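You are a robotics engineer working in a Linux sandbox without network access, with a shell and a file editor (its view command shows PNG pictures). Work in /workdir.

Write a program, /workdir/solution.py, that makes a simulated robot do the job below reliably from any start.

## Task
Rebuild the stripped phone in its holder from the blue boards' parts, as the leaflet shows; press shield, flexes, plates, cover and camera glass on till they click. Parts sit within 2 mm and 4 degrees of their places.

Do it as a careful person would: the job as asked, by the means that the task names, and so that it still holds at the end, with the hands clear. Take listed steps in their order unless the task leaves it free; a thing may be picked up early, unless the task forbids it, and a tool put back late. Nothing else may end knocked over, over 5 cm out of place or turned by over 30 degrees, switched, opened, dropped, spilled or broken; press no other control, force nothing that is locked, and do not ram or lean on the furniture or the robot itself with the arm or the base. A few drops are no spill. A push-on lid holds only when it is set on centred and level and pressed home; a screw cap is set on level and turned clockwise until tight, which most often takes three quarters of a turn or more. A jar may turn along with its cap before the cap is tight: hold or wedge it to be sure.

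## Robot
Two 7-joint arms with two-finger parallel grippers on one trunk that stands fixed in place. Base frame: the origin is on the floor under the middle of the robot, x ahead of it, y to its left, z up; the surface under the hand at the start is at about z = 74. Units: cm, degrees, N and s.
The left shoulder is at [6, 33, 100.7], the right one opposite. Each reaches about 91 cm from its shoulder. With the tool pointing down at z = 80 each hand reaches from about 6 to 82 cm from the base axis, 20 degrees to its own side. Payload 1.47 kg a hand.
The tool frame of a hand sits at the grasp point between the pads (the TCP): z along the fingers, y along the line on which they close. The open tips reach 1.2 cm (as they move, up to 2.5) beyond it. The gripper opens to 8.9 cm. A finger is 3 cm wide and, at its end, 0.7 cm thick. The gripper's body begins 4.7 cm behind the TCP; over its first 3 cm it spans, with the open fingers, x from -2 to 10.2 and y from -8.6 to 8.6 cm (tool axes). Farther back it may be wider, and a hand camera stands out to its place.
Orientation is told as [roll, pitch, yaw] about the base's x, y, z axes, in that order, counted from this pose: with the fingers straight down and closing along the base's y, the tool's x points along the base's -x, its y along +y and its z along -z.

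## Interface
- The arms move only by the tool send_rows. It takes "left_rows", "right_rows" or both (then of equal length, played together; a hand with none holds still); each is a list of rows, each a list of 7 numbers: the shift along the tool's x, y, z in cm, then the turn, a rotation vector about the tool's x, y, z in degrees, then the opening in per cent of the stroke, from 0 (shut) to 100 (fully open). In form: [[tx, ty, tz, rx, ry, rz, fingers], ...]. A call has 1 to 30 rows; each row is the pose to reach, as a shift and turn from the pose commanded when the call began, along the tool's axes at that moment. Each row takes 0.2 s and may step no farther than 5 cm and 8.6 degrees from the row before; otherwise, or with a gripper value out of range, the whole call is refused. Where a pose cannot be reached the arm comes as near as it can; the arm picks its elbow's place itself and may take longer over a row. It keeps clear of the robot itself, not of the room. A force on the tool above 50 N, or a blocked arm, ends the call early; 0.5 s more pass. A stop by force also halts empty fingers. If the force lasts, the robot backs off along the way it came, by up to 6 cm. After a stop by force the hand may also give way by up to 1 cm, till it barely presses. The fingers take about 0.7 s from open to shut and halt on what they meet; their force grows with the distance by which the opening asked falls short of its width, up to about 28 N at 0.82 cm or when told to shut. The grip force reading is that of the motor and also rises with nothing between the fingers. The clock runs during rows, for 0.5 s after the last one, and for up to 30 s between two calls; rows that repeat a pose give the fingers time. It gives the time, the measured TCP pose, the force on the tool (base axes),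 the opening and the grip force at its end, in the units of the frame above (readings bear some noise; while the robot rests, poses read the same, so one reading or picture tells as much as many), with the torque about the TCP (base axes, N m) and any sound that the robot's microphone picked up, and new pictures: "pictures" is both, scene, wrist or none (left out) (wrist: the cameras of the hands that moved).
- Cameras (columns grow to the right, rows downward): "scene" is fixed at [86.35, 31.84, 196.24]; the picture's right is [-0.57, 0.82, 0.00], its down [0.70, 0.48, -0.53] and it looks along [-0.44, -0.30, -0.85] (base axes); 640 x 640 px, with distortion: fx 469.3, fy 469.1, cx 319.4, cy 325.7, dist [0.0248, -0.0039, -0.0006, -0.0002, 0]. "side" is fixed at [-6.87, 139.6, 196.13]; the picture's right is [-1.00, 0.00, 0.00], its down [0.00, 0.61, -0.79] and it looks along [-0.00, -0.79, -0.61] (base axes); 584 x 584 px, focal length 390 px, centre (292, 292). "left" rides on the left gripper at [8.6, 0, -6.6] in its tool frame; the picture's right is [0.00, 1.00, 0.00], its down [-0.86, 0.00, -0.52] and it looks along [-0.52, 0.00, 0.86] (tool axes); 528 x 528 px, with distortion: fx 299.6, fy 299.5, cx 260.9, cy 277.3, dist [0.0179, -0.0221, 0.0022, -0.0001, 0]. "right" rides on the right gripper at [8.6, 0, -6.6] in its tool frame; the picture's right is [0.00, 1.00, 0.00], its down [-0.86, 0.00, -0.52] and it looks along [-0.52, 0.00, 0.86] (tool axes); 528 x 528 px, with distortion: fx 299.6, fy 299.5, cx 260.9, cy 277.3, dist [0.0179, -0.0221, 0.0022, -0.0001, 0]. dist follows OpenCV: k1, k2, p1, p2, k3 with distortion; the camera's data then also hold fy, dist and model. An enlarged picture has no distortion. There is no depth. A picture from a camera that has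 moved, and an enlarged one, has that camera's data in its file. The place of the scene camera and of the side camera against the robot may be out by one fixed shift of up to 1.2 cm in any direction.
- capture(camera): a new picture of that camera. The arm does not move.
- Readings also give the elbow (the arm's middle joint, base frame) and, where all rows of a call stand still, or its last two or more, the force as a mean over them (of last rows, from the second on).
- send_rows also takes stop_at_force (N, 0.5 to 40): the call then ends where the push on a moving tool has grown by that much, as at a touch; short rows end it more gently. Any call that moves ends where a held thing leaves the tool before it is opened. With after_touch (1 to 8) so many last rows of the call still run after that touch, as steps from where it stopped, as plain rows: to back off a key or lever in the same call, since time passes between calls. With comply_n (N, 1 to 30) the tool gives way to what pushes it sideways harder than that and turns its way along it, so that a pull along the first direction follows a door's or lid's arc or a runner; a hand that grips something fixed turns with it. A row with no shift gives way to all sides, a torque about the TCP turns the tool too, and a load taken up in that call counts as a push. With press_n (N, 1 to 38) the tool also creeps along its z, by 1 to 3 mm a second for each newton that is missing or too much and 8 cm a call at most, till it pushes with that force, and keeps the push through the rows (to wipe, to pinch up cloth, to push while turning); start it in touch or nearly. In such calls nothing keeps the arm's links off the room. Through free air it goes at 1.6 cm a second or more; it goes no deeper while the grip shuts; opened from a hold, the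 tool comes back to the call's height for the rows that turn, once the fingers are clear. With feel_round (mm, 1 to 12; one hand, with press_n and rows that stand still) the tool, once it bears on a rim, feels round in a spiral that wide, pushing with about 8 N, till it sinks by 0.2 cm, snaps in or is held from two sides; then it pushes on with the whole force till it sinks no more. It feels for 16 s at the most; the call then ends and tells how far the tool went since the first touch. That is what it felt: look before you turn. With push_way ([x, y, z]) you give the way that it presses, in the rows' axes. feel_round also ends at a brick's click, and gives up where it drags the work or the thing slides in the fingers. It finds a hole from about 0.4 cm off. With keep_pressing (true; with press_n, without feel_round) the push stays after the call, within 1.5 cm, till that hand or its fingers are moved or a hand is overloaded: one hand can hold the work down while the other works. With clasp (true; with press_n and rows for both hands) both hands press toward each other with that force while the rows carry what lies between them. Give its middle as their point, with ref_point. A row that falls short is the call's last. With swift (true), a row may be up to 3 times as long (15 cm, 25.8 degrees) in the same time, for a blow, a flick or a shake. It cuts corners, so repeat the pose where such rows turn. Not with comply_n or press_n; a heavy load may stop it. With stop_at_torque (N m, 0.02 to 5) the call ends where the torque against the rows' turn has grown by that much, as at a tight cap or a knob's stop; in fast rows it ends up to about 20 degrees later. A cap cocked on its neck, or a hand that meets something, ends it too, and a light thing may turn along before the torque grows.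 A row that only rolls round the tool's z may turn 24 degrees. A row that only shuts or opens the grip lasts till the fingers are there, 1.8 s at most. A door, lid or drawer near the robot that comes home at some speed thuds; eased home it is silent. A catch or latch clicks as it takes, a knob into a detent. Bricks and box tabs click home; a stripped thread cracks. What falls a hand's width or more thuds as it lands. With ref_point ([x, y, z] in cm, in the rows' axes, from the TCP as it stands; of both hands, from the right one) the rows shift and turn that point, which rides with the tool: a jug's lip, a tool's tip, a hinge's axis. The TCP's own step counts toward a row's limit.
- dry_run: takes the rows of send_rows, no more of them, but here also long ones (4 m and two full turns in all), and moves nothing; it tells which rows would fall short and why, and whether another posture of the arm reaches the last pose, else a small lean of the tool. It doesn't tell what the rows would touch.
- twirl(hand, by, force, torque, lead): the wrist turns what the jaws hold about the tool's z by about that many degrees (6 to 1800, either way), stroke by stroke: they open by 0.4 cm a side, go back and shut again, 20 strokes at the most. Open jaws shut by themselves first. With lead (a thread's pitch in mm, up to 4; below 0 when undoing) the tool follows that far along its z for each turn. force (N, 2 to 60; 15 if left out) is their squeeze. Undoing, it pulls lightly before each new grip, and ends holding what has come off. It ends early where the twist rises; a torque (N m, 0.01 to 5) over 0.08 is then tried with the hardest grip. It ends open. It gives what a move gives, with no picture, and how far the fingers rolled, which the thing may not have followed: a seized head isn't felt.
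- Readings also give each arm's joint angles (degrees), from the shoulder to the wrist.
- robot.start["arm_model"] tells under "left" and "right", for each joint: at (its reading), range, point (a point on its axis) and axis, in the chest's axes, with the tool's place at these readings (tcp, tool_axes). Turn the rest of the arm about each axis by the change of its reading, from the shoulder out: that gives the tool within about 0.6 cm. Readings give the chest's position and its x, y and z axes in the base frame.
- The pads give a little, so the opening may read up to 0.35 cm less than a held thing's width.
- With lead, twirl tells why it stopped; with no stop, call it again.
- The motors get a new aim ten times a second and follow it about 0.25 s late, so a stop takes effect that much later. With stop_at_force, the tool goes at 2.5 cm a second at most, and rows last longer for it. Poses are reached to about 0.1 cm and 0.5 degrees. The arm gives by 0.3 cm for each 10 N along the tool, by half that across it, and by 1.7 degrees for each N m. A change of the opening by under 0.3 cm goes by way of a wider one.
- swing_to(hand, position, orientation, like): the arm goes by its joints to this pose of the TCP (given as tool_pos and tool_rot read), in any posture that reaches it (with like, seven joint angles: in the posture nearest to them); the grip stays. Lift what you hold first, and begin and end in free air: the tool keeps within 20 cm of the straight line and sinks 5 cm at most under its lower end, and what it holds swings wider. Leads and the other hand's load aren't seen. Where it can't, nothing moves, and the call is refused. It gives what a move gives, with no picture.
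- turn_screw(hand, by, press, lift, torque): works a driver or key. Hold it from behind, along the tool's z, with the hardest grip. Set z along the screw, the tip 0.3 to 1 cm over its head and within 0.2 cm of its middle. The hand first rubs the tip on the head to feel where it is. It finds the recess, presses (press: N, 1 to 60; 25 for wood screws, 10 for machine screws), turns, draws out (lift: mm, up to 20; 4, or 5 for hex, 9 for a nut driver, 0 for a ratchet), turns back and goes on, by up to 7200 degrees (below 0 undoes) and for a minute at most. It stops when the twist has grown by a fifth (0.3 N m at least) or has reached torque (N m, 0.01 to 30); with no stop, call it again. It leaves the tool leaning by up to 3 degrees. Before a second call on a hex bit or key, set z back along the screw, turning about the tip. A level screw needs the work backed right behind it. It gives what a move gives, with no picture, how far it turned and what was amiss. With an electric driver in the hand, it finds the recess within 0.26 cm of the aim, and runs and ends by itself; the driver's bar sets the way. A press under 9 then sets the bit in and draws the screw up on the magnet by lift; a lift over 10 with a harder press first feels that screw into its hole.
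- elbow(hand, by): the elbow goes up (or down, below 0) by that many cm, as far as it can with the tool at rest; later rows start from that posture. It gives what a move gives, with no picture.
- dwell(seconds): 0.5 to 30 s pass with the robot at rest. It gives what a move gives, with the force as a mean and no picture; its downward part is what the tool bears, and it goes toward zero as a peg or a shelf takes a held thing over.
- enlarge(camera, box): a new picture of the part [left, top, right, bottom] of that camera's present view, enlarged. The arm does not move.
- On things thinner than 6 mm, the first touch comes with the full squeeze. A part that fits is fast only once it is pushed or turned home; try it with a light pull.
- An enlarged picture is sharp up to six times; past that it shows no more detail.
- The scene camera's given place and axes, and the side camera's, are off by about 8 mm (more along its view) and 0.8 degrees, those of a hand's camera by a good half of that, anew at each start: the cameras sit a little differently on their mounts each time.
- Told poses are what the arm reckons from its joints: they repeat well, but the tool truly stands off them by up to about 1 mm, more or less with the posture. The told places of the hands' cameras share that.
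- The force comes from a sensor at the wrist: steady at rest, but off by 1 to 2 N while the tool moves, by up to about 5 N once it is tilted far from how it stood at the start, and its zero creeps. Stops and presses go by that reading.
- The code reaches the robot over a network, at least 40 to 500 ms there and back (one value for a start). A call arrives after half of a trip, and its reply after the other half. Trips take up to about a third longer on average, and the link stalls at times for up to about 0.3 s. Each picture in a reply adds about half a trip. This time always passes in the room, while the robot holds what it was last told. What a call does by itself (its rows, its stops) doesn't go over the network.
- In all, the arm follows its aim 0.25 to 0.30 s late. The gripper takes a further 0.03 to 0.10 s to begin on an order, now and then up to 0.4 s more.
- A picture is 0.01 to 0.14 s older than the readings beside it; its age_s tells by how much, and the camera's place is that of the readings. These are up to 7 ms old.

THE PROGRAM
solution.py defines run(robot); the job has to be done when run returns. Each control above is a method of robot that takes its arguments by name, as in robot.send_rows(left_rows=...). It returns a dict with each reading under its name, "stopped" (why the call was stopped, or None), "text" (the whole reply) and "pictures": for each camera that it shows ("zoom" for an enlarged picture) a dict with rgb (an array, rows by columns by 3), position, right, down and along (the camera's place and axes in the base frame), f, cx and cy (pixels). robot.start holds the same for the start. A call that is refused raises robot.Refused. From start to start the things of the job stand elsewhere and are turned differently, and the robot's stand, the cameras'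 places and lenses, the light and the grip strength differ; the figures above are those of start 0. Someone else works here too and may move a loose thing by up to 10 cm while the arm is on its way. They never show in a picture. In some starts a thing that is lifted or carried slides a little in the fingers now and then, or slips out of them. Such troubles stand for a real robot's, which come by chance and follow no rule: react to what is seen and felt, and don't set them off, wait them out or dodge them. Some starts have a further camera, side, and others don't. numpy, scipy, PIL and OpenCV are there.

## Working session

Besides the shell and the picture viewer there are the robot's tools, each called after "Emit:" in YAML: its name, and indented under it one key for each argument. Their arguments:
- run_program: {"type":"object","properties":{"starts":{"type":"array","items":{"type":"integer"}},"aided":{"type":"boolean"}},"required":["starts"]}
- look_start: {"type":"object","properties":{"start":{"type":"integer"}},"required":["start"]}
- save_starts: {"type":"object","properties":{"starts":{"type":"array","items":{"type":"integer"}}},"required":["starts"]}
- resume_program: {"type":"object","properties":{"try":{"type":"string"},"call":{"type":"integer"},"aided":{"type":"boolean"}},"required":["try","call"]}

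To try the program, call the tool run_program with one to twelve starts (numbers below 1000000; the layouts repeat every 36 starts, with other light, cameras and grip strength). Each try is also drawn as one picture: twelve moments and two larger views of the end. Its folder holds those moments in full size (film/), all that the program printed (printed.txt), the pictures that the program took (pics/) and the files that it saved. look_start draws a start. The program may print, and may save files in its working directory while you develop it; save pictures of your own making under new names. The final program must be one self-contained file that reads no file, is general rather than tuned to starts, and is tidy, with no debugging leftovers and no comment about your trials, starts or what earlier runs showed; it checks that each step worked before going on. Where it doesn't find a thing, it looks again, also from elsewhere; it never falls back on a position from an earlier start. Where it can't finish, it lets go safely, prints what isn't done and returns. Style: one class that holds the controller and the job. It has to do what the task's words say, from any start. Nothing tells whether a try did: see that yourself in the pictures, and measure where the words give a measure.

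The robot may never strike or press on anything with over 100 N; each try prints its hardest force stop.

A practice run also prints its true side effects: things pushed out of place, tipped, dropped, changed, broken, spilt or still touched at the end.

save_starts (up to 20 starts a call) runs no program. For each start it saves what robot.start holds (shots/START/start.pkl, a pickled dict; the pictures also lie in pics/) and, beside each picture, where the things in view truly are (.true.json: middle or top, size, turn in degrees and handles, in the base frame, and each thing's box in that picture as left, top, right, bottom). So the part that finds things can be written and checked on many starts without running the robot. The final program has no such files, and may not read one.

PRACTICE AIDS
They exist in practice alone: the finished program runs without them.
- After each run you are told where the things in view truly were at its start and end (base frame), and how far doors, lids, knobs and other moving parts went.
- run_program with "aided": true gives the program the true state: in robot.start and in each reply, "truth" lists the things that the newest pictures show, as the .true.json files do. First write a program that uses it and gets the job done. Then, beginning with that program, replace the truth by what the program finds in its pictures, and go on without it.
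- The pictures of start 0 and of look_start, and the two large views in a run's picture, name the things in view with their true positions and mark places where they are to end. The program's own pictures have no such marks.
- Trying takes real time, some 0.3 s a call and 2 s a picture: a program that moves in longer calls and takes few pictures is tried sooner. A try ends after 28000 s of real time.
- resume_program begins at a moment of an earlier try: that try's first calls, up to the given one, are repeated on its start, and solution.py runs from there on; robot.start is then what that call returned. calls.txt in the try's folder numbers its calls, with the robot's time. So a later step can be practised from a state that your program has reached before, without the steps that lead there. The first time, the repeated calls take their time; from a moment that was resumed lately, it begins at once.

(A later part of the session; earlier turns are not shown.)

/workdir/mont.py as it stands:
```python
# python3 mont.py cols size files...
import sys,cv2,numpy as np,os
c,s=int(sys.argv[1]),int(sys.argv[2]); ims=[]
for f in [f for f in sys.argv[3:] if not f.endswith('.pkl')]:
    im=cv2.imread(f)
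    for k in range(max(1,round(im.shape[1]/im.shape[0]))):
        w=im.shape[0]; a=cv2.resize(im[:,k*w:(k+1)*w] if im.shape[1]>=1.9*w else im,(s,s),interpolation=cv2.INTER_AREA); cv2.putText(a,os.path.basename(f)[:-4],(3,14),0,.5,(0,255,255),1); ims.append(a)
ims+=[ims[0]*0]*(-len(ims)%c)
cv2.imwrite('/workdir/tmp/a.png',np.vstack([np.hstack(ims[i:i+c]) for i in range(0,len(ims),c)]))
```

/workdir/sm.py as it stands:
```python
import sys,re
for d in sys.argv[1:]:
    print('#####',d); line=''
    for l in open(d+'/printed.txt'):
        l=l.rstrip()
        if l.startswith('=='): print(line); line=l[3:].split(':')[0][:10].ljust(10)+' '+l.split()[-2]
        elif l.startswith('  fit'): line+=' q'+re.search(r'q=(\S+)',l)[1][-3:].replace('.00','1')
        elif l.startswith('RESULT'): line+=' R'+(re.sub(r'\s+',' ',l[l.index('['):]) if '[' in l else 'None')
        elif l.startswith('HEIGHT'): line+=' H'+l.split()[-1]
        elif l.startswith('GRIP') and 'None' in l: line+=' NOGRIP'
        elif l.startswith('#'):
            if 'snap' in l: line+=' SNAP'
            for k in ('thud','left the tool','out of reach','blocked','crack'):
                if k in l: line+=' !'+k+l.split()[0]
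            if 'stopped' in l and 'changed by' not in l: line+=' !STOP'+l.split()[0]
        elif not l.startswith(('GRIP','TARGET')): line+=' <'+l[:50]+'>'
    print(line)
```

```bash
cd /workdir; grep -n -A14 "== long flex" runs/021_start6/printed.txt | cut -c1-330; echo; grep -n -A14 "== battery flex" runs/021_start9/printed.txt | cut -c1-330; grep -l "left the tool" runs/*/printed.txt
```

```text
351:== long flex: state 283 t=430.6
352-#284 t432.7 r tip [ 67.028 -12.445  77.152] yaw -70.2 tilt [0.2 0.1] gap 8.61 0.1N F [0.5, -0.6, -0.8] E [ 28 -29 120] J [  7  39  16 120  16 -25 -22] 
353-#285 t433.8 r tip [ 67.023 -12.492  77.133] yaw -70.1 tilt [0.1 0.3] gap 8.61 0.1N F [0.3, 0.1, -0.5] E [ 28 -29 120] J [  7  39  16 120  16 -25 -22] 
354-  fit f074_long_flex q=1.00 d=[ 0.015 -0.007  0.     0.     0.    -0.106] at [ 67.253 -12.381  75.334] -70.23
355-#287 t436.3 r tip [ 67.107 -12.471  75.492] yaw -70.1 tilt [0.2 0.3] gap 8.61 0.1N F [0.3, -0.3, -0.8] E [ 29 -29 119] J [  7  42  16 119  15 -27 -22] 
356-#288 t437.8 r tip [ 67.286 -12.404  75.279] yaw -70.2 tilt [0.1 0.2] gap 7.81 5.2N F [0.2, -0.2, -0.7] E [ 29 -29 119] J [  7  42  16 119  15 -27 -22] 
357-#289 t439.2 r tip [ 67.215 -12.381  76.999] yaw -70.1 tilt [0.1 0.3] gap 7.81 4.4N F [0.4, -0.5, -0.5] E [ 28 -29 120] J [  7  39  16 120  16 -25 -22] 
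358-GRIP long flex [ 0.033  0.014 -0.046]
359-#290 t441.3 r tip [70.03  -0.173 77.061] yaw -84.9 tilt [-0.2 -0.4] gap 7.6 0.1N F [-0.6, 5.7, -1.0] E [ 20  -9 112] J [ 66  59 -38  94  57   0  -8] stopped in row 7 (right hand): the held thing left the tool; the commanded 
360-#291 t444.4 r tip [61.917 -4.706 86.841] yaw -90.9 tilt [-4.8 -0.4] gap 0.0 21.9N F [-0.1, 0.0, -0.7] E [  9 -10 120] J [ 94  45 -66 117  50  14   2] 
361-#292 t445.4 r tip [61.897 -4.144 86.958] yaw -90.0 tilt [-5.2 -0.1] gap 0.0 21.8N F [-0.2, 0.0, -0.9] E [ 10 -11 121] J [ 93  43 -64 117  48  13   3] 
362-#294 t447.3 r tip [61.987  3.791 86.928] yaw -90.1 tilt [-5.2 -0.2] gap 0.0 21.7N F [0.0, -0.2, -0.3] E [  9  -8 117] J [ 94  53 -65 105  44  22  16] 
363-#295 t448.4 r tip [61.957  3.841 87.048] yaw -89.9 tilt [-5.2 -0. ] gap 0.0 22.1N F [-0.1, -0.1, -0.7] E [  9  -8 117] J [ 94  52 -65 106  44  22  15] 
364-  fit f075_long_flex q=0.82 d=[ 0.029 -0.043  0.054  0.     0.    -0.575] at [69.118  0.92  74.054] -84.27
365-  fit f076_long_flex q=0.76 d=[ 0.019  0.08   0.131  0.     0.    -0.207] at [72.337  8.935 74.131] -90.02

346:== battery flex: state 277 t=339.3
347-#278 t341.1 r tip [ 66.747 -19.068  77.045] yaw -102.2 tilt [0.1 0.2] gap 2.87 0.1N F [0.9, 1.5, 0.1] E [ 24 -26 123] J [  23   31  -10  112 -105   15  128] 
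348-#279 t342.0 r tip [ 66.775 -19.045  76.895] yaw -102.2 tilt [0.1 0.1] gap 2.87 0.0N F [0.9, 1.8, 0.0] E [ 25 -27 123] J [  21   31   -8  112 -105   16  128] 
349-  fit f073_battery_flex q=1.00 d=[-0.013 -0.115  0.     0.     0.     0.074] at [ 66.667 -19.028  75.271] -102.43
350-#281 t343.9 r tip [ 66.635 -19.065  75.255] yaw -102.2 tilt [0.1 0.1] gap 2.87 0.1N F [1.1, 1.1, 0.1] E [ 25 -26 122] J [  21   33   -8  111 -109   16  132] 
351-#282 t345.1 r tip [ 66.662 -19.059  75.277] yaw -102.2 tilt [0.1 0.1] gap 2.06 3.9N F [1.0, 1.3, 1.0] E [ 25 -26 122] J [  21   33   -8  111 -109   16  132] 
352-#283 t346.3 r tip [ 66.632 -19.043  76.997] yaw -102.3 tilt [ 0.1 -0. ] gap 2.03 2.9N F [0.7, 1.3, 0.5] E [ 24 -27 123] J [  21   31   -8  112 -105   16  128] 
353-GRIP battery flex [0.031 0.    0.008]
354-#284 t347.2 r tip [ 66.67  -18.702  76.995] yaw -102.1 tilt [0.  0.1] gap 1.89 0.1N F [0.8, 3.0, -0.1] E [ 24 -27 123] J [  21   31   -8  112 -105   16  128] stopped in row 2 (right hand): the held thing left the tool; the commanded 
355-#285 t349.4 r tip [ 58.647 -22.839  86.991] yaw -90.1 tilt [-4.8 -0.2] gap 0.0 20.1N F [0.8, 2.0, 0.2] E [ 14 -32 129] J [ 13   5  -9 134 -82   2  86] 
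356-#286 t350.3 r tip [ 58.712 -22.73   86.98 ] yaw -90.3 tilt [-4.9 -0.2] gap 0.0 20.0N F [1.3, 0.9, 0.4] E [ 14 -32 129] J [ 13   5  -8 134 -82   2  86] 
357-#288 t352.2 r tip [ 58.682 -14.747  87.03 ] yaw -89.9 tilt [-4.9 -0.2] gap 0.0 20.8N F [1.2, 1.4, 0.2] E [ 15 -30 129] J [ 19   8  -3 131 -75  11  88] 
358-#289 t353.9 r tip [ 58.682 -14.647  87.01 ] yaw -89.9 tilt [-4.9 -0.2] gap 0.0 20.4N F [1.1, 1.6, 0.4] E [ 15 -30 129] J [ 19   8  -2 131 -75  11  88] 
359-  fit f074_battery_flex q=0.42 d=[-0.037 -0.014 -0.11   0.     0.     1.079] at [ 70.078 -12.31   73.89 ] 77.44
360-  fit f075_battery_flex q=0.48 d=[-0.001 -0.013 -0.024  0.     0.     0.842] at [71.261 -6.867 73.976] -102.79
runs/014_start0/printed.txt
runs/021_start11/printed.txt
runs/021_start4/printed.txt
runs/021_start6/printed.txt
runs/021_start9/printed.txt
```

```bash
cd /workdir; python3 sm.py runs/021_start{2,4,11,12} 2>&1 | cut -c1-260
```

```text
##### runs/021_start2
 q1 q.85 q.94 q1 q.94 q.97 q1 q.99
main board 34 q.99 q.86 q.97 q.97 q.98 R[-0.004 0.032 0.039] H0.02
dock board 52 q.97 q.92 q.96 q.95 q.95 R[0.032 0.01 0.073] H0.021
front came 72 q1 q.75 q.98 q.94 q.88 R[-0.012 -0.026 -0.097] H0.031
ear speake 92 q1 q.81 q.94 q.91 q.81 R[-0.024 -0.007 -0.264] H0.068
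wide camer 110 q1 q1 q.95 q.97 q1 R[-0. -0.018 -0.152] H0.067
main camer 128 q1 q.83 q.96 q.97 q.98 R[ 0.008 -0.029 -2.369] H0.162 <SLIDE main camera> H0.142 q.97 q.98 R[-0.028 -0.057 -2.382] H0.164 <SLIDE main camera> H0.174 q.95 q1 R[-0.014 -0.137 -2.178] <SLIDE main camera> H0.166 q.97 q1 R[-0.01 -0.127 -2.3 ] <SLIDE 
coin motor 218 q1 q1 q.92 q.96 q1 R[-0.005 -0.01 0. ] H0.073
headphone  238 q1 q1 q.94 q.87 q.94 R[-0.01 0.028 -0.313] H0.076
speaker bo 256 q1 q.95 q.96 q.89 q.99 R[0.004 0.025 0.114] H0.019
battery    274 q.95 q.92 q.99 q.96 q.95 R[ 0.053 0.071 -0.275] <SLIDE battery> H0.034 q.85 q.92 R[-0.017 -0.021 -0.015] H0.0
chip shiel 300 q1 q1 q.94 q.96 q1 R[ 0.007 0.004 -0.454] SNAP H0.108
charging c 321 q.97 q.76 q.99 q.91 q.97 R[-0.025 0.017 0.145] H0.035
battery fl 341 q1 q.99 q.98 q.98 q1 R[ 0.017 -0.005 0.142] SNAP H0.04
long flex  360 q1 q.97 q.97 q.97 q1 R[-0.01 0.035 -0.544] H0.109 SNAP H0.05
dock plate 384 q.88 q.76 q.96 SNAP q1 q.76 q.78 R[0.033 0.022 0.676] H0.07
board plat 405 q.82 q.96 q.93 q.97 q.96 R[ 0.004 -0.101 0.842] <SLIDE board plate> SNAP H0.075 q.94 q.95 R[ 0.018 -0.075 0.266] H0.059
back cover 432 q1 q.92 q.85 q.80 q.99 R[ 0.097 -0.053 0.394] H0.122 SNAP
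camera gla 453 q.80 q.69 q.78 q.84 q.74 q.80 q.46 q.49 q.35 R[-0.02 0. -0.941] SNAP H0.126 <The phone is rebuilt.>
end        476
##### runs/021_start4
 q1 q.95 q.98 q.93 q.89 q1 q1 q.99
main board 34 q.99 !left the tool#42 !STOP#42 q.60 q.57 q.43 q.55 q.40 q.62 q.52 q.43 q.55 q.40 q.76 q.56 q.55 q.55 q.51 q.75 q.60 q.48 q.57 q.45 <SEEK main board [73.654  7.301 75.313] [([73.44, 8> q.73 q.74 q.54 q.59 q.43 !left the tool#55 !STOP#55 q.51 q.56
dock board 85 q1 q.97 q.99 q.97 q.96 R[0.014 0.001 0.213] H0.053
front came 105 q1 q.97 q.95 q.94 q.98 R[ 0.011 0.012 -0.013] H-0.003
ear speake 125 q1 q1 q.96 q.94 q.88 R[ 0.034 0.005 -0.045] H0.044
wide camer 143 q1 q1 q.95 q.95 q1 R[-0.002 -0.014 0.016] H0.037
main camer 161 q1 q.81 q.97 q.94 q1 R[0.046 0.045 0.344] H0.038
coin motor 179 q.93 q1 q.98 q.96 q1 R[-0.022 -0.018 0. ] H0.071
headphone  199 q1 q.97 q.98 q.91 q.92 R[-0.021 0.013 0.035] H-0.017
speaker bo 217 q1 q.96 q.98 q.92 q1 R[ 0.008 -0.008 0.129] H0.003
battery    235 q.94 q.93 q1 q.90 q.84 R[ 0.045 0.057 -0.244] H-0.007
chip shiel 253 q1 q1 q.91 q.91 q1 R[ 0.009 0.001 -1.214] SNAP H0.064
charging c 274 q1 q.83 q1 q1 q1 R[-0.017 -0.024 0.212] H0.006
battery fl 294 q1 q.97 q.98 SNAP q.98 q.99 R[-0.008 0.022 -0.014] H0.015
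long flex  313 q1 q1 q.98 q.98 q.92 R[-0.001 0.049 0.125] H0.028 SNAP H-0.002
dock plate 337 q.91 q.81 q.95 q.96 q.88 R[0.005 0.023 0.46 ] SNAP H0.033
board plat 358 q.99 q.98 q.96 q.94 q.92 R[-0.004 -0.057 1.004] SNAP H0.025
back cover 377 q.99 q.93 q.87 q.91 q.99 R[ 0.079 0.028 -0.2 ] H0.047 SNAP
camera gla 398 q.77 q.81 q.52 q.54 q.24 q.75 q.88 SNAP q.96 q.72 q.83 q.47 q.46 q.41 R[-0.011 -0.056 -0.19 ] H0.085 <The phone is rebuilt.>
end        421
##### runs/021_start11
 q1 q.95 q.95 q.96 q.88 q.99 q1 q.99
main board 34 q.95 q.94 q.97 q.95 q1 R[-0.01 0.019 -0.285] H0.042
dock board 52 q.96 q.80 q.98 q.95 q.96 R[ 0.027 -0.011 -0.562] H-0.017
front came 72 q1 q1 q.98 q.94 q1 R[ 0.004 -0.028 0.12 ] H0.045
ear speake 92 q1 q1 q.96 q.96 q.92 R[-0.008 -0.018 -0.165] H0.053
wide camer 110 q1 q1 q.94 q.95 q1 R[ 0.014 0.002 -0.129] H0.035
main camer 128 q1 q.53 q.95 q.95 q.94 R[ 0.021 0.003 -1.901] H0.183 <SLIDE main camera> H0.163 q.94 q1 R[0.023 0.05 0.16 ] H0.047
coin motor 158 q1 q.97 q.99 q.98 q1 R[0.015 0.025 0. ] H0.003
headphone  178 q1 q.90 q.99 q.93 q.86 R[ 0.016 0.02 -0.524] H-0.019
speaker bo 196 q.97 q1 q.98 q.89 q1 R[0.009 0.043 0.243] H-0.036
battery    214 q.95 q.84 q.96 q.80 q.83 R[0.136 0.045 0.449] <SLIDE battery> H0.093 q.78 q.88 R[-0.039 0.037 0.196] H-0.02
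chip shiel 240 q1 q1 q.95 q.97 q1 R[0.018 0.003 0.405] SNAP H0.034
charging c 261 q1 !left the tool#269 !STOP#269 NOGRIP q1 q.92 q.98 q.91 q1 R[ 0.086 0.014 -0.11 ] H0.01
battery fl 287 q1 q.96 q.99 q.96 q.99 R[-0.011 -0.003 -1.784] SNAP H-0.002
long flex  306 q1 q.95 q.97 q.96 q.93 R[-0.005 -0.027 0.493] H0.001 SNAP H-0.007
dock plate 330 q.91 q.85 q.91 q.93 q.88 R[-0.051 -0.046 0.019] H0.1 SNAP
board plat 351 q.99 q.95 q.99 q.91 q.98 R[-0.075 0.085 -0.204] H0.285 <SLIDE board plate> H0.265 q.89 q.96 R[-0.054 -0.134 -2.282] <SLIDE board plate> SNAP H0.062 q.90 q.96 R[-0.014 -0.116 -2.124] H0.041
back cover 390 q1 q.99 q.90 q.84 q.99 R[ 0.029 -0.032 -0.089] H0.044 SNAP
camera gla 411 q.93 q.85 q.92 SNAP q.96 q.85 R[-0.024 -0.008 -0.242] H0.104 <The phone is rebuilt.>
end        434
##### runs/021_start12
 q1 q.90 q.94 q.92 q.92 q1 q.99 q.99
main board 34 q.96 q.97 q.97 q.94 q.99 R[ 0.006 -0.028 -0.02 ] H-0.019
dock board 52 q1 q.99 q.96 q.95 q.99 R[-0.002 0.008 0.46 ] H0.016
front came 72 q1 q.92 q.98 q.95 q1 R[ 0.003 0.029 -0.788] H0.007
ear speake 92 q1 q1 q.95 q.95 q.91 R[ 0.022 0.006 -0.208] H0.023
wide camer 110 q1 q1 q.93 q.92 q1 R[0.037 0.013 0.144] H0.02
main camer 128 q1 q.97 q.96 q.96 q1 R[ 0.008 0.008 -0.223] H0.009
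coin motor 146 q1 q1 q.97 q.97 q1 R[0.042 0.02 0. ] H0.056
headphone  166 q.84 q.88 q.99 q.95 q.80 q.67 q.68 q.75 q.88 R[ 0.017 0.035 -0.105] H0.048
speaker bo 184 q1 q.99 q.97 q.92 q1 R[ 0.02 -0.02 0.457] H0.027
battery    202 q.94 q.89 q.99 q.92 q.92 R[0.004 0.036 0.19 ] H-0.021
chip shiel 220 q1 q1 q.91 q.92 q1 R[-0.049 0.007 0.32 ] SNAP H0.087
charging c 241 q1 q.96 q.98 q.90 q1 R[0.016 0.047 0.069] H0.029
battery fl 261 q1 q1 q.99 SNAP q.98 q1 R[0.024 0.035 0.05 ] H0.014
long flex  280 q1 q.95 q.98 q.97 q1 R[ 0.035 -0.015 0.136] H0.033 H0.116 SNAP !STOP#303
dock plate 304 q.91 q.83 q.91 q.96 q.85 R[-0.009 0.017 0.585] SNAP H0.065
board plat 325 q.99 q.95 q.97 q.96 q.96 R[ 0.009 -0.057 0.635] SNAP H0.04
back cover 344 q1 q.97 q.95 q.88 q1 R[ 0.034 0.033 -0.025] H0.187 SNAP
camera gla 365 q.90 q.76 q.88 q.96 q.71 q.85 q.43 q.40 q.41 R[ 0.024 -0.054 0.329] SNAP H0.089 <The phone is rebuilt.>
end        388
```

```bash
cd /workdir; grep -A90 "== main board" runs/021_start4/printed.txt | grep -v "  fit" | cut -c1-420 | head -50
```

```text
== main board: state 34 t=49.9
#35 t51.9 l tip [67.893 26.964 77.032] yaw -92.0 tilt [-0.4  0.4] gap 3.4 0.0N F [-1.0, -0.1, 0.8] E [ 26  36 122] J [ -12   33   14  108 -140    7  133] 
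#36 t52.8 l tip [67.922 26.795 76.926] yaw -92.1 tilt [0. 0.] gap 3.4 0.2N F [-0.7, -0.1, 0.5] E [ 26  37 122] J [ -15   34   18  109 -140    8  132] 
#38 t54.7 l tip [67.842 26.827 75.356] yaw -92.0 tilt [ 0. -0.] gap 3.4 0.0N F [-1.0, -0.3, 0.9] E [ 27  37 122] J [ -16   36   20  109 -142   10  133] 
#39 t56.0 l tip [67.931 26.906 75.307] yaw -92.0 tilt [ 0. -0.] gap 2.68 6.7N F [-0.9, -0.3, 1.1] E [ 27  37 121] J [ -16   36   20  109 -142   10  133] 
#40 t57.2 l tip [67.891 26.874 77.027] yaw -92.1 tilt [0. 0.] gap 2.68 6.7N F [-0.6, -0.5, 0.8] E [ 26  37 122] J [ -15   34   18  109 -139    8  131] 
GRIP main board [-0.035  0.476 -0.005]
#41 t59.2 l tip [74.223  7.412 76.827] yaw -89.6 tilt [-0.3  0.1] gap 2.39 0.1N F [-0.5, -0.2, 1.2] E [ 30  28 117] J [  8  47  16  90 -94  22 100] 
#42 t60.1 l tip [74.138  7.337 76.828] yaw -89.7 tilt [-0.2  0.1] gap 2.39 0.0N F [-0.5, -0.3, 1.0] E [ 30  28 117] J [  8  47  16  90 -94  22 100] stopped (left hand): the held thing left the tool; the commanded pose is no stopped (left hand): the held thing left the tool; the commanded pose is now the measured one
#43 t62.4 l tip [65.672  3.428 86.88 ] yaw -89.8 tilt [-4.9 -0.1] gap 0.0 22.5N F [-0.6, 0.3, 0.8] E [ 23  29 124] J [  7  27  25 106 -72  29  85] 
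#44 t63.2 l tip [65.662  3.289 87.048] yaw -90.0 tilt [-5.1 -0.2] gap 0.0 22.1N F [-0.5, -0.4, 0.9] E [ 23  29 124] J [  7  27  25 106 -71  29  84] 
#46 t64.6 l tip [65.642 11.349 87.058] yaw -90.0 tilt [-5.1 -0.2] gap 0.0 22.5N F [-0.2, -0.1, 1.0] E [ 21  31 126] J [ -1  21  22 114 -72  19  82] 
#47 t65.4 l tip [65.652 11.309 87.038] yaw -90.0 tilt [-5.1 -0.2] gap 0.0 21.9N F [-0.4, -0.4, 1.1] E [ 21  31 126] J [ -1  21  22 114 -72  19  82] 
SEEK main board [73.654  7.301 75.313] [([73.44, 8.45, 75.54], -93), ([73.72, -1.7, 75.58], -90), ([75.4, -1.87, 75.82], -89)]
#49 t73.1 l tip [73.871  8.486 77.236] yaw -93.2 tilt [0.  0.1] gap 3.4 0.1N F [-0.2, -0.9, 1.3] E [ 30  29 118] J [  8  46  13  92 -97  17 100] 
#50 t73.9 l tip [73.856  8.402 77.225] yaw -93.3 tilt [-0.1 -0. ] gap 3.4 0.2N F [-0.5, -0.3, 0.7] E [ 30  28 118] J [  8  46  14  92 -97  17 100] 
#52 t76.5 l tip [73.657  8.393 75.665] yaw -91.5 tilt [-0.1  0. ] gap 3.4 0.4N F [-0.3, -0.4, 1.3] E [ 31  28 117] J [  9  47  13  91 -99  18 104] stopped in row 5 (left hand): the force on the tool changed by as much as w
#53 t77.8 l tip [73.765  8.799 75.663] yaw -91.2 tilt [0.  0.3] gap 2.53 2.9N F [-2.1, 3.9, 3.1] E [ 30  28 117] J [  9  47  13  91 -99  18 104] 
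#54 t79.0 l tip [73.741  8.679 77.142] yaw -91.2 tilt [-0.1  0.3] gap 2.53 3.2N F [-0.3, 2.3, 1.0] E [ 30  28 118] J [  8  45  13  92 -96  18 101] 
GRIP main board [-0.417  0.497  0.127]
#55 t80.2 l tip [74.322  8.881 76.851] yaw -89.1 tilt [-0.1  1.2] gap 2.43 0.9N F [-0.9, 1.0, 0.9] E [ 30  28 117] J [  9  46  13  91 -94  21 100] stopped in row 1 (left hand): the held thing left the tool; the commanded p
#56 t83.2 l tip [65.907  4.398 87.029] yaw -90.1 tilt [-5.  -0.2] gap 0.0 22.7N F [-0.6, -0.4, 0.9] E [ 23  29 125] J [  7  26  23 107 -70  27  84] 
#57 t84.9 l tip [65.827  4.468 87.029] yaw -90.1 tilt [-5.  -0.2] gap 0.0 22.6N F [-0.7, -0.3, 0.9] E [ 23  29 125] J [  7  26  23 107 -70  26  84] 
#59 t86.3 l tip [65.787 12.447 87.009] yaw -90.2 tilt [-5.  -0.2] gap 0.0 22.9N F [-0.5, -0.2, 0.8] E [ 21  31 126] J [  0  20  20 115 -72  17  81] 
#60 t87.1 l tip [65.817 12.378 87.029] yaw -90.1 tilt [-5.  -0.2] gap 0.0 22.5N F [-0.4, -0.3, 0.6] E [ 21  31 126] J [  0  21  20 115 -72  18  81] 
SEEK main board [73.823  8.46  75.54 ] [([73.17, 8.48, 75.75], -87), ([73.71, -1.72, 75.56], -90), ([74.37, 19.87, 75.19], -92)]
#62 t95.1 l tip [73.531  8.511 77.366] yaw -87.1 tilt [ 0.  -0.1] gap 3.4 0.1N F [-0.5, -0.7, 1.3] E [ 30  27 118] J [ 11  44  12  92 -92  21 103] 
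#63 t95.9 l tip [73.601  8.441 77.376] yaw -87.1 tilt [ 0.  -0.1] gap 3.4 0.0N F [-0.4, -0.8, 1.0] E [ 30  27 118] J [ 11  45  12  92 -92  21 103] 
#65 t98.1 l tip [73.48   8.514 75.746] yaw -85.1 tilt [ 0.  -0.1] gap 3.4 0.0N F [-0.5, -0.5, 1.1] E [ 30  27 117] J [ 12  46  11  91 -94  23 106] 
#66 t99.3 l tip [73.565  8.485 75.864] yaw -85.0 tilt [ 0.2 -0.1] gap 2.43 0.8N F [-0.1, 0.6, 3.5] E [ 30  27 117] J [ 12  46  11  91 -94  23 106] 
#67 t100.6 l tip [73.466  8.456 77.03 ] yaw -85.2 tilt [ 0.  -0.1] gap 2.39 0.0N F [-0.5, -0.1, 0.8] E [ 30  27 118] J [ 12  45  12  92 -92  23 104] 
GRIP main board None
#68 t101.8 l tip [73.4    8.429 77.346] yaw -85.2 tilt [ 0.  -0.1] gap 3.4 0.0N F [-0.5, -0.3, 1.2] E [ 30  27 118] J [ 12  44  12  92 -91  23 104] 
#69 t102.7 l tip [73.41   8.429 77.346] yaw -85.2 tilt [ 0.  -0.1] gap 3.4 0.1N F [-0.7, -0.3, 1.1] E [ 30  27 118] J [ 12  44  12  92 -91  23 104] 
#71 t104.8 l tip [73.404  8.339 75.798] yaw -84.7 tilt [ 0.1 -0.1] gap 3.4 0.4N F [-0.6, 0.3, 2.7] E [ 30  27 117] J [ 12  46  11  91 -93  24 106] 
#72 t106.0 l tip [73.489  8.748 75.727] yaw -84.3 tilt [0.2 0.4] gap 2.56 3.0N F [-1.7, 3.6, 4.6] E [ 30  27 117] J [ 12  46  11  92 -93  24 106] 
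```

```bash
cd /workdir; grep -A12 "== charging coil" runs/021_start11/printed.txt | cut -c1-420; grep -A26 "== long flex" runs/021_start12/printed.txt | cut -c1-520 | tail -10; ls runs/021_start9 | head -30; ls runs/021_start9/pics | tail -30
```

```text
== charging coil: state 261 t=334.8
#262 t336.2 l tip [73.592  2.932 84.046] yaw -89.8 tilt [ 0. -0.] gap 0.0 22.2N F [-0.1, 0.1, 0.0] E [ 23  16 119] J [ 51  44 -32  96 -22   6  56] 
#263 t338.2 l tip [52.014 30.004 89.999] yaw -89.8 tilt [-13.9   0.1] gap 0.0 21.8N F [-0.1, 0.1, -0.1] E [  5  37 130] J [ 29 -15 -28 150 -31  13  28] 
#264 t339.7 r tip [ 61.802 -30.406  76.946] yaw -84.7 tilt [-0.3  0.1] gap 4.07 0.1N F [-0.1, 0.2, -0.2] E [ 25 -27 123] J [ 27  33 -33 139 -29 -38  31] 
#265 t340.6 r tip [ 61.752 -30.44   76.876] yaw -84.7 tilt [-0.3  0.1] gap 4.07 0.0N F [-0.3, 0.1, -0.6] E [ 25 -27 123] J [ 26  32 -32 139 -28 -37  30] 
  fit f068_charging_coil q=1.00 d=[-0.093 -0.161  0.     0.     0.     0.   ] at [ 61.703 -30.348  75.313] -84.89
#267 t342.6 r tip [ 61.634 -30.36   75.304] yaw -84.7 tilt [-0.3  0.1] gap 4.05 0.0N F [-0.2, 0.4, -0.3] E [ 26 -26 122] J [ 26  36 -31 138 -26 -40  29] 
#268 t343.9 r tip [ 61.72  -30.402  75.339] yaw -84.8 tilt [-0.1  0.1] gap 3.28 6.9N F [-0.4, -0.5, 2.1] E [ 26 -26 122] J [ 26  36 -31 138 -26 -40  29] 
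#269 t345.1 r tip [ 61.659 -30.406  76.096] yaw -84.8 tilt [0.  0.1] gap 3.4 0.0N F [-0.3, -0.3, 0.2] E [ 25 -27 122] J [ 26  34 -31 139 -26 -39  29] stopped in row 3 (right hand): the held thing left the tool; the commanded 
GRIP charging coil None
#270 t346.2 r tip [ 61.717 -30.26   76.879] yaw -84.8 tilt [0.  0.1] gap 4.07 0.1N F [-0.6, -0.1, -0.4] E [ 25 -27 123] J [ 26  32 -31 139 -26 -38  29] 
#271 t347.1 r tip [ 61.602 -30.38   76.888] yaw -84.8 tilt [-0.1  0.1] gap 4.07 0.0N F [-0.2, 0.3, -0.4] E [ 25 -27 123] J [ 25  32 -30 140 -25 -38  27] 
  fit f069_charging_coil q=1.00 d=[-0.199  0.028  0.     0.     0.    -0.677] at [ 61.713 -30.148  75.313] -85.57
RESULT long flex [ 0.035 -0.015  0.136]
#295 t364.6 r tip [69.733 11.407 77.224] yaw -89.7 tilt [-0.2  0.1] gap 0.0 22.8N F [-0.2, -0.4, 0.4] E [ 29 -19 112] J [ 29  57  16  72 -78  37  94] 
#296 t365.4 r tip [69.718 11.407 77.193] yaw -89.7 tilt [-0.3  0.1] gap 0.0 22.6N F [-0.3, -0.2, 0.3] E [ 29 -19 112] J [ 29  57  16  72 -78  37  94] 
#297 t367.7 r tip [69.723 11.447 76.194] yaw -89.7 tilt [-0.2  0.1] gap 0.0 22.9N F [0.1, -0.6, 0.9] E [ 29 -18 112] J [ 29  58  16  72 -79  36  95] stopped in row 9 (right hand): the force on the tool changed by as much as 
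HEIGHT long flex 0.033
#298 t370.4 r tip [69.836 11.531 76.127] yaw -90.0 tilt [0.9 0.6] gap 0.0 22.2N F [-2.2, -1.4, 16.0] E [ 29 -18 112] J [ 30  58  15  72 -80  35  97] 
#299 t372.0 r tip [69.483 11.261 77.374] yaw -89.9 tilt [-0.2 -0. ] gap 0.0 22.9N F [-0.3, -0.3, -0.1] E [ 29 -19 113] J [ 29  56  16  73 -78  36  95] 
#300 t373.8 r tip [69.767  3.991 77.067] yaw -89.9 tilt [0.1 0. ] gap 0.0 22.9N F [-0.3, -0.7, 0.2] E [ 29 -22 116] J [ 24  48  11  86 -85  28 101] 
#301 t375.4 r tip [69.782  4.    77.199] yaw -90.0 tilt [ 0.2 -0. ] gap 0.0 22.3N F [-0.4, -0.4, 0.1] E [ 29 -22 116] J [ 24  48  11  86 -85  28 101] 
#302 t377.7 r tip [69.777  4.001 76.277] yaw -89.9 tilt [0.1 0. ] gap 0.0 22.4N F [-0.6, -0.5, 0.7] E [ 29 -21 116] J [ 25  49  11  86 -86  28 102] stopped in row 8 (right hand): the force on the tool changed by as much as 
calls.txt
f001_.jpg
f001_.pkl
f002_.jpg
f002_.pkl
f003_.jpg
f003_.pkl
f004_.jpg
f004_.pkl
f005_.jpg
f005_.pkl
f006_.jpg
f006_.pkl
f007_.jpg
f007_.pkl
f008_.jpg
f008_.pkl
f009_main_board.jpg
f009_main_board.pkl
f010_main_board.jpg
f010_main_board.pkl
f011_main_board.jpg
f011_main_board.pkl
f012_main_board.jpg
f012_main_board.pkl
f013_main_board.jpg
f013_main_board.pkl
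f014_dock_board.jpg
f014_dock_board.pkl
f015_dock_board.jpg
342_zoom.json
342_zoom.png
345_zoom.json
345_zoom.png
348_zoom.json
348_zoom.png
352_zoom.json
352_zoom.png
355_zoom.json
355_zoom.png
358_zoom.json
358_zoom.png
361_zoom.json
361_zoom.png
364_zoom.json
364_zoom.png
368_zoom.json
368_zoom.png
371_zoom.json
371_zoom.png
374_zoom.json
374_zoom.png
380_zoom.json
380_zoom.png
387_zoom.json
387_zoom.png
393_zoom.json
393_zoom.png
399_zoom.json
399_zoom.png
```

```bash
cd /workdir; grep "^#303" runs/021_start12/printed.txt | cut -c1-900; grep "^#304" runs/021_start12/printed.txt | cut -c1-900; sed -n '295,306p' runs/021_start12/calls.txt | cut -c1-400; ls runs/021_start9/pics | head -200 | tail -70 | tr '\n' ' '; ls runs/021_start9 | grep -v "^f[0-9]" | tr '\n' ' '
```

```text
#303 t379.6 r tip [69.831  4.034 76.191] yaw -89.9 tilt [1.2 0.3] gap 0.0 22.0N F [-0.7, -0.8, 1.4] E [ 29 -21 116] J [ 25  49  10  86 -88  28 105] stopped in row 7 (right hand): the force on the tool passed its limit at 50 heard: snap
#304 t381.2 r tip [69.871  4.047 78.891] yaw -89.9 tilt [1.2 0.3] gap 0.0 22.0N F [-0.2, -0.4, 0.2] E [ 28 -22 117] J [ 24  46  11  87 -84  28 102] 
295 364.6 s send_rows
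296 365.4 s swing_to
297 367.7 s send_rows
298 370.4 s send_rows
299 372.0 s send_rows
300 373.8 s send_rows
301 375.4 s swing_to
302 377.7 s send_rows
303 379.6 s send_rows
304 381.2 s send_rows
305 382.2 s send_rows
306 384.4 s swing_to
258_zoom.json 258_zoom.png 259_zoom.json 259_zoom.png 266_zoom.json 266_zoom.png 267_zoom.json 267_zoom.png 277_zoom.json 277_zoom.png 284_zoom.json 284_zoom.png 285_zoom.json 285_zoom.png 288_zoom.json 288_zoom.png 289_zoom.json 289_zoom.png 300_zoom.json 300_zoom.png 306_zoom.json 306_zoom.png 307_zoom.json 307_zoom.png 310_zoom.json 310_zoom.png 311_zoom.json 311_zoom.png 319_zoom.json 319_zoom.png 326_zoom.json 326_zoom.png 330_zoom.json 330_zoom.png 333_zoom.json 333_zoom.png 336_zoom.json 336_zoom.png 339_zoom.json 339_zoom.png 342_zoom.json 342_zoom.png 345_zoom.json 345_zoom.png 348_zoom.json 348_zoom.png 352_zoom.json 352_zoom.png 355_zoom.json 355_zoom.png 358_zoom.json 358_zoom.png 361_zoom.json 361_zoom.png 364_zoom.json 364_zoom.png 368_zoom.json 368_zoom.png 371_zoom.json 371_zoom.png 374_zoom.json 374_zoom.png 380_zoom.json 380_zoom.png 387_zoom.json 387_zoom.png 393_zoom.json 393_zoom.png 399_zoom.json 399_zoom.png calls.txt film film.png pics printed.txt solution.py state_034.pkl state_052.pkl state_072.pkl state_092.pkl state_110.pkl state_128.pkl state_146.pkl state_166.pkl state_184.pkl state_202.pkl state_236.pkl state_257.pkl state_277.pkl state_361.pkl 
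```

```bash
cd /workdir; python3 mont.py 2 700 runs/021_start9/pics/284_zoom.png runs/021_start9/pics/285_zoom.png runs/021_start9/pics/288_zoom.png runs/021_start9/pics/289_zoom.png; grep -n "SEEK" runs/021_start9/printed.txt; grep -n "enlarge" runs/021_start9/calls.txt | tail -32 | head -8
```

```text
379:SEEK battery flex [ 66.674 -18.671  75.271] [([70.67, -7.36, 75.46], -103), ([67.0, -18.86, 74.25], -93), ([69.5, -12.8, 75.29], -102)]
430:SEEK battery flex [ 69.063 -13.836  74.471] [([66.82, -18.98, 74.61], -96), ([70.79, -7.21, 75.1], -104), ([69.52, -12.78, 75.21], -102)]
483:SEEK battery flex [69.514  8.464 75.586] [([69.42, 14.68, 73.98], -5), ([69.68, 4.15, 75.96], -176), ([71.63, 2.98, 75.74], -89)]
232:232 282.4 s enlarge
241:241 295.1 s enlarge
247:247 302.0 s enlarge
248:248 302.2 s enlarge
251:251 306.0 s enlarge
252:252 306.2 s enlarge
262:262 322.2 s enlarge
268:268 330.0 s enlarge
```

View /workdir/tmp/a.png

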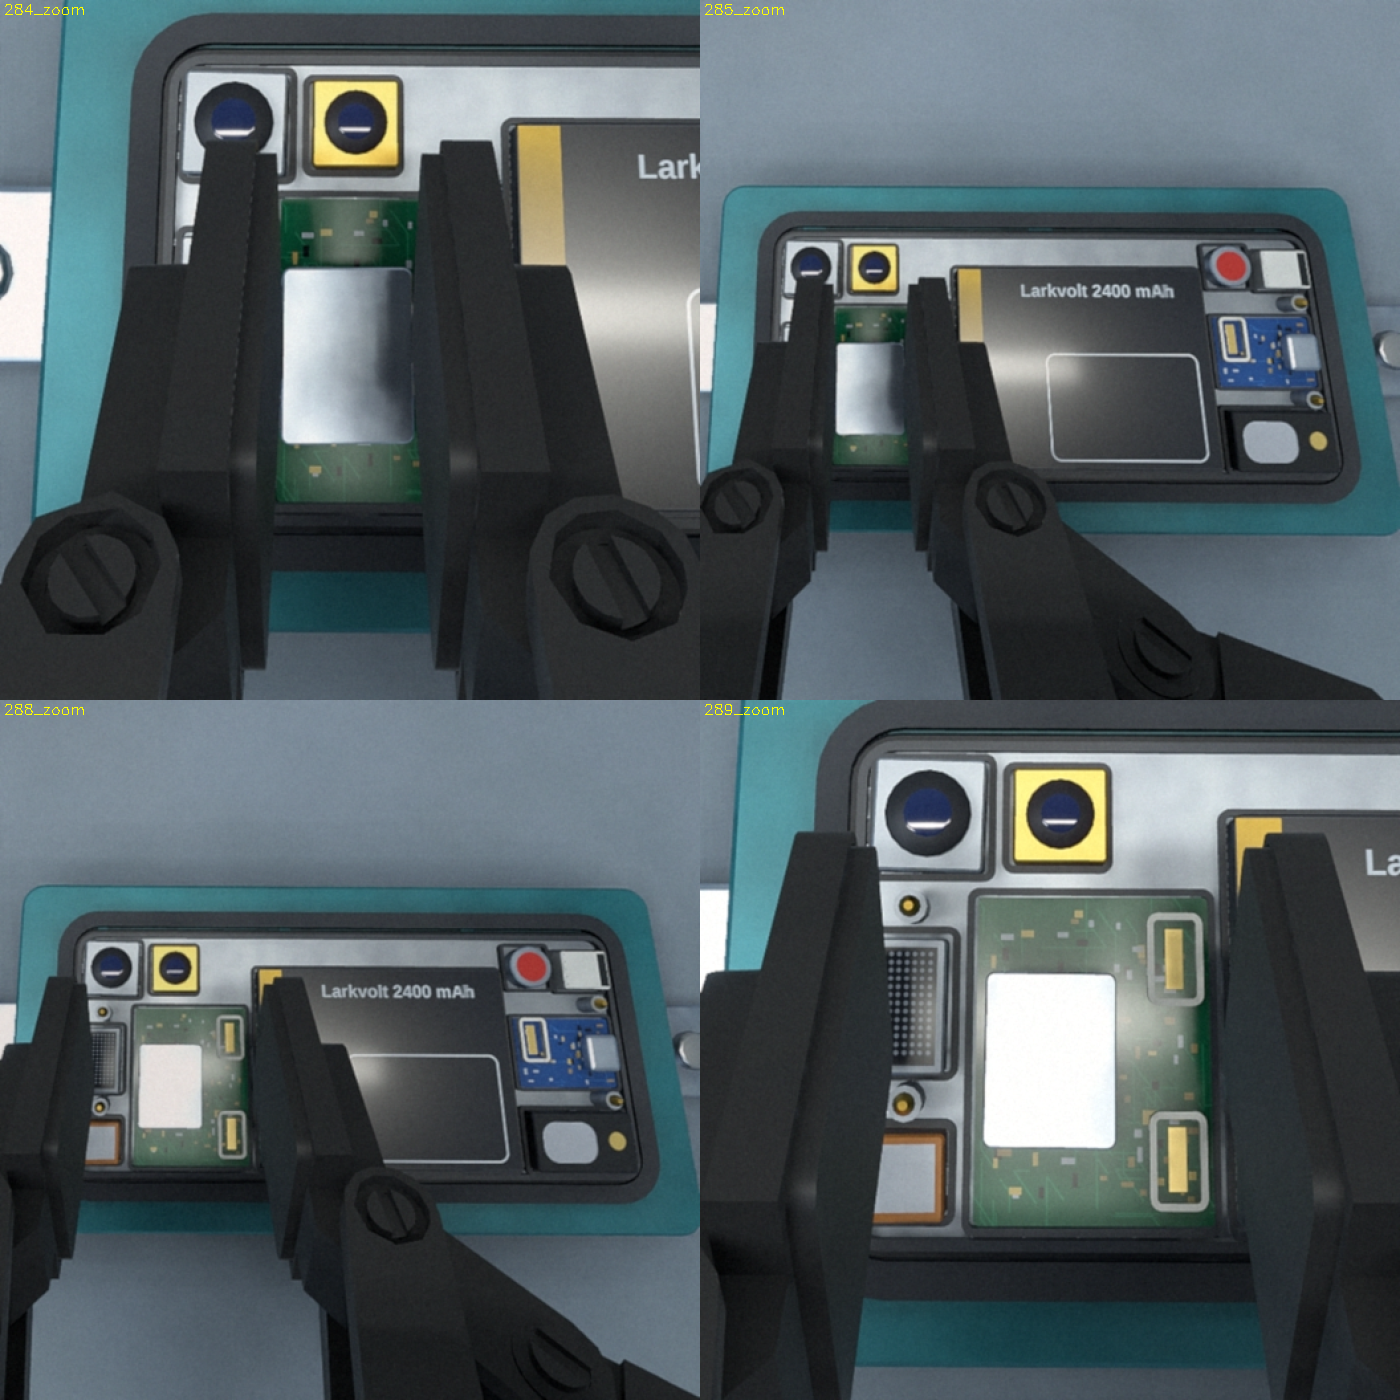

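```bash
cd /workdir; sed -n '359,392p' runs/021_start9/printed.txt | cut -c1-170; python3 mont.py 1 1400 runs/021_start9/f074_battery_flex.jpg
```

```text
  fit f074_battery_flex q=0.42 d=[-0.037 -0.014 -0.11   0.     0.     1.079] at [ 70.078 -12.31   73.89 ] 77.44
  fit f075_battery_flex q=0.48 d=[-0.001 -0.013 -0.024  0.     0.     0.842] at [71.261 -6.867 73.976] -102.79
  fit f076_battery_flex q=0.62 d=[-0.112 -0.084  0.254  0.     0.    -0.027] at [ 66.995 -18.856  74.254] -92.75
  fit f077_battery_flex q=0.44 d=[-0.034 -0.022  0.141  0.     0.    -4.56 ] at [58.087 -9.91  74.141] 71.80
  fit f078_battery_flex q=0.36 d=[-0.051 -0.075  0.193  0.     0.     1.089] at [70.713 -9.004 74.193] -102.55
  fit f079_battery_flex q=0.50 d=[-0.148  0.086  0.17   0.     0.     1.473] at [ 69.755 -12.595  74.67 ] 77.84
  fit f080_battery_flex q=0.50 d=[ 0.037 -0.092  0.178  0.     0.    -0.064] at [70.976 -7.085 74.678] -103.70
  fit f081_battery_flex q=0.49 d=[ 0.119 -0.019  0.112  0.     0.    -2.079] at [ 66.82  -19.26   74.612] 74.28
  fit f082_battery_flex q=0.47 d=[-0.057  0.098  0.187  0.     0.    -0.935] at [ 57.973 -10.324  74.687] 86.34
  fit f083_battery_flex q=0.43 d=[-0.132 -0.078  0.192  0.     0.     1.844] at [70.529 -9.125 74.692] -101.79
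  fit f084_battery_flex q=0.62 d=[ 0.052 -0.062  0.058  0.     0.    -0.455] at [70.701 -7.307 75.358] -104.09
  fit f085_battery_flex q=0.62 d=[-0.025 -0.037 -0.01   0.     0.     1.491] at [ 69.504 -12.804  75.29 ] 77.85
  fit f086_battery_flex q=0.52 d=[ -0.064  -0.11    0.002   0.      0.    -12.605] at [ 58.067 -10.502  75.302] -105.33
  fit f087_battery_flex q=0.55 d=[ 0.046  0.031 -0.239  0.     0.     0.078] at [ 66.593 -19.323  75.061] -103.56
  fit f088_battery_flex q=0.40 d=[-0.094 -0.099 -0.157  0.     0.    -2.292] at [ 62.247 -17.586  75.143] 74.07
  fit f089_battery_flex q=0.62 d=[-0.188  0.01   0.132  0.     0.     2.146] at [ 69.22  -13.052  75.982] 78.51
  fit f090_battery_flex q=0.62 d=[-0.254  0.136 -0.394  0.     0.     0.272] at [70.666 -7.357 75.456] -103.36
  fit f091_battery_flex q=0.56 d=[ 0.068  0.027 -0.056  0.     0.    -1.163] at [ 66.598 -18.541  75.794] -93.89
  fit f092_battery_flex q=0.45 d=[-0.072 -0.023  0.038  0.     0.    -1.031] at [ 66.461 -18.997  75.888] -99.21
  fit f093_battery_flex q=0.47 d=[-0.147  0.054  0.228  0.     0.     0.494] at [ 58.112 -10.915  76.078] 87.77
SEEK battery flex [ 66.674 -18.671  75.271] [([70.67, -7.36, 75.46], -103), ([67.0, -18.86, 74.25], -93), ([69.5, -12.8, 75.29], -102)]
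#291 t358.9 r tip [70.663 -7.343 77.061] yaw -103.5 tilt [-0.2 -0.3] gap 2.87 0.0N F [1.1, 1.2, -0.2] E [ 27 -22 119] J [ 27  42  -2  96 -79  26 108] 
#292 t359.7 r tip [70.668 -7.365 77.062] yaw -103.5 tilt [-0.1 -0.3] gap 2.87 0.1N F [0.8, 1.1, -0.3] E [ 27 -22 119] J [ 27  42  -2  96 -79  26 109] 
  fit f094_battery_flex q=0.62 d=[-0.061  0.086  0.     0.     0.     0.763] at [70.764 -7.317 75.456] -102.60
  fit f095_battery_flex q=0.62 d=[ 0.019 -0.049 -0.022  0.     0.    -1.875] at [70.764 -7.317 75.434] -102.51
  fit f096_battery_flex q=0.27 d=[-0.    -0.019  0.009  0.     0.    -2.518] at [69.947 -7.053 75.465] -103.15
#294 t361.4 r tip [ 67.025 -18.941  76.823] yaw -92.8 tilt [0.  0.1] gap 2.87 0.1N F [1.2, 0.7, 0.6] E [ 25 -28 123] J [  17   32   -7  109 -123    9  136] 
#295 t362.3 r tip [ 67.    -18.849  76.852] yaw -92.7 tilt [-0.1  0.1] gap 2.87 0.1N F [0.8, 2.0, 0.2] E [ 25 -28 123] J [  15   32   -4  110 -122   10  134] 
  fit f097_battery_flex q=0.31 d=[ 0.028 -0.426  0.     0.     0.    -0.389] at [ 66.569 -18.864  74.254] -93.14
  fit f098_battery_flex q=0.43 d=[-0.035 -0.019  0.019  0.     0.    -4.006] at [ 66.637 -18.717  74.273] -110.40
  fit f099_battery_flex q=0.79 d=[ 0.042  0.069 -0.108  0.     0.    -0.009] at [ 66.199 -20.366  74.146] -106.40
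  fit f100_battery_flex q=0.20 d=[ 0.009 -0.095 -0.005  0.     0.    -5.155] at [ 67.402 -19.087  74.249] -111.55
  fit f101_battery_flex q=0.18 d=[ 0.     0.047 -0.     0.     0.     2.186] at [ 65.739 -18.673  74.253] -109.66
#297 t363.8 r tip [ 66.179 -20.326  76.742] yaw -106.5 tilt [-0.1 -0.2] gap 2.87 0.1N F [0.8, 1.4, -0.1] E [ 24 -27 123] J [  21   30   -8  114 -101   19  127] 
```

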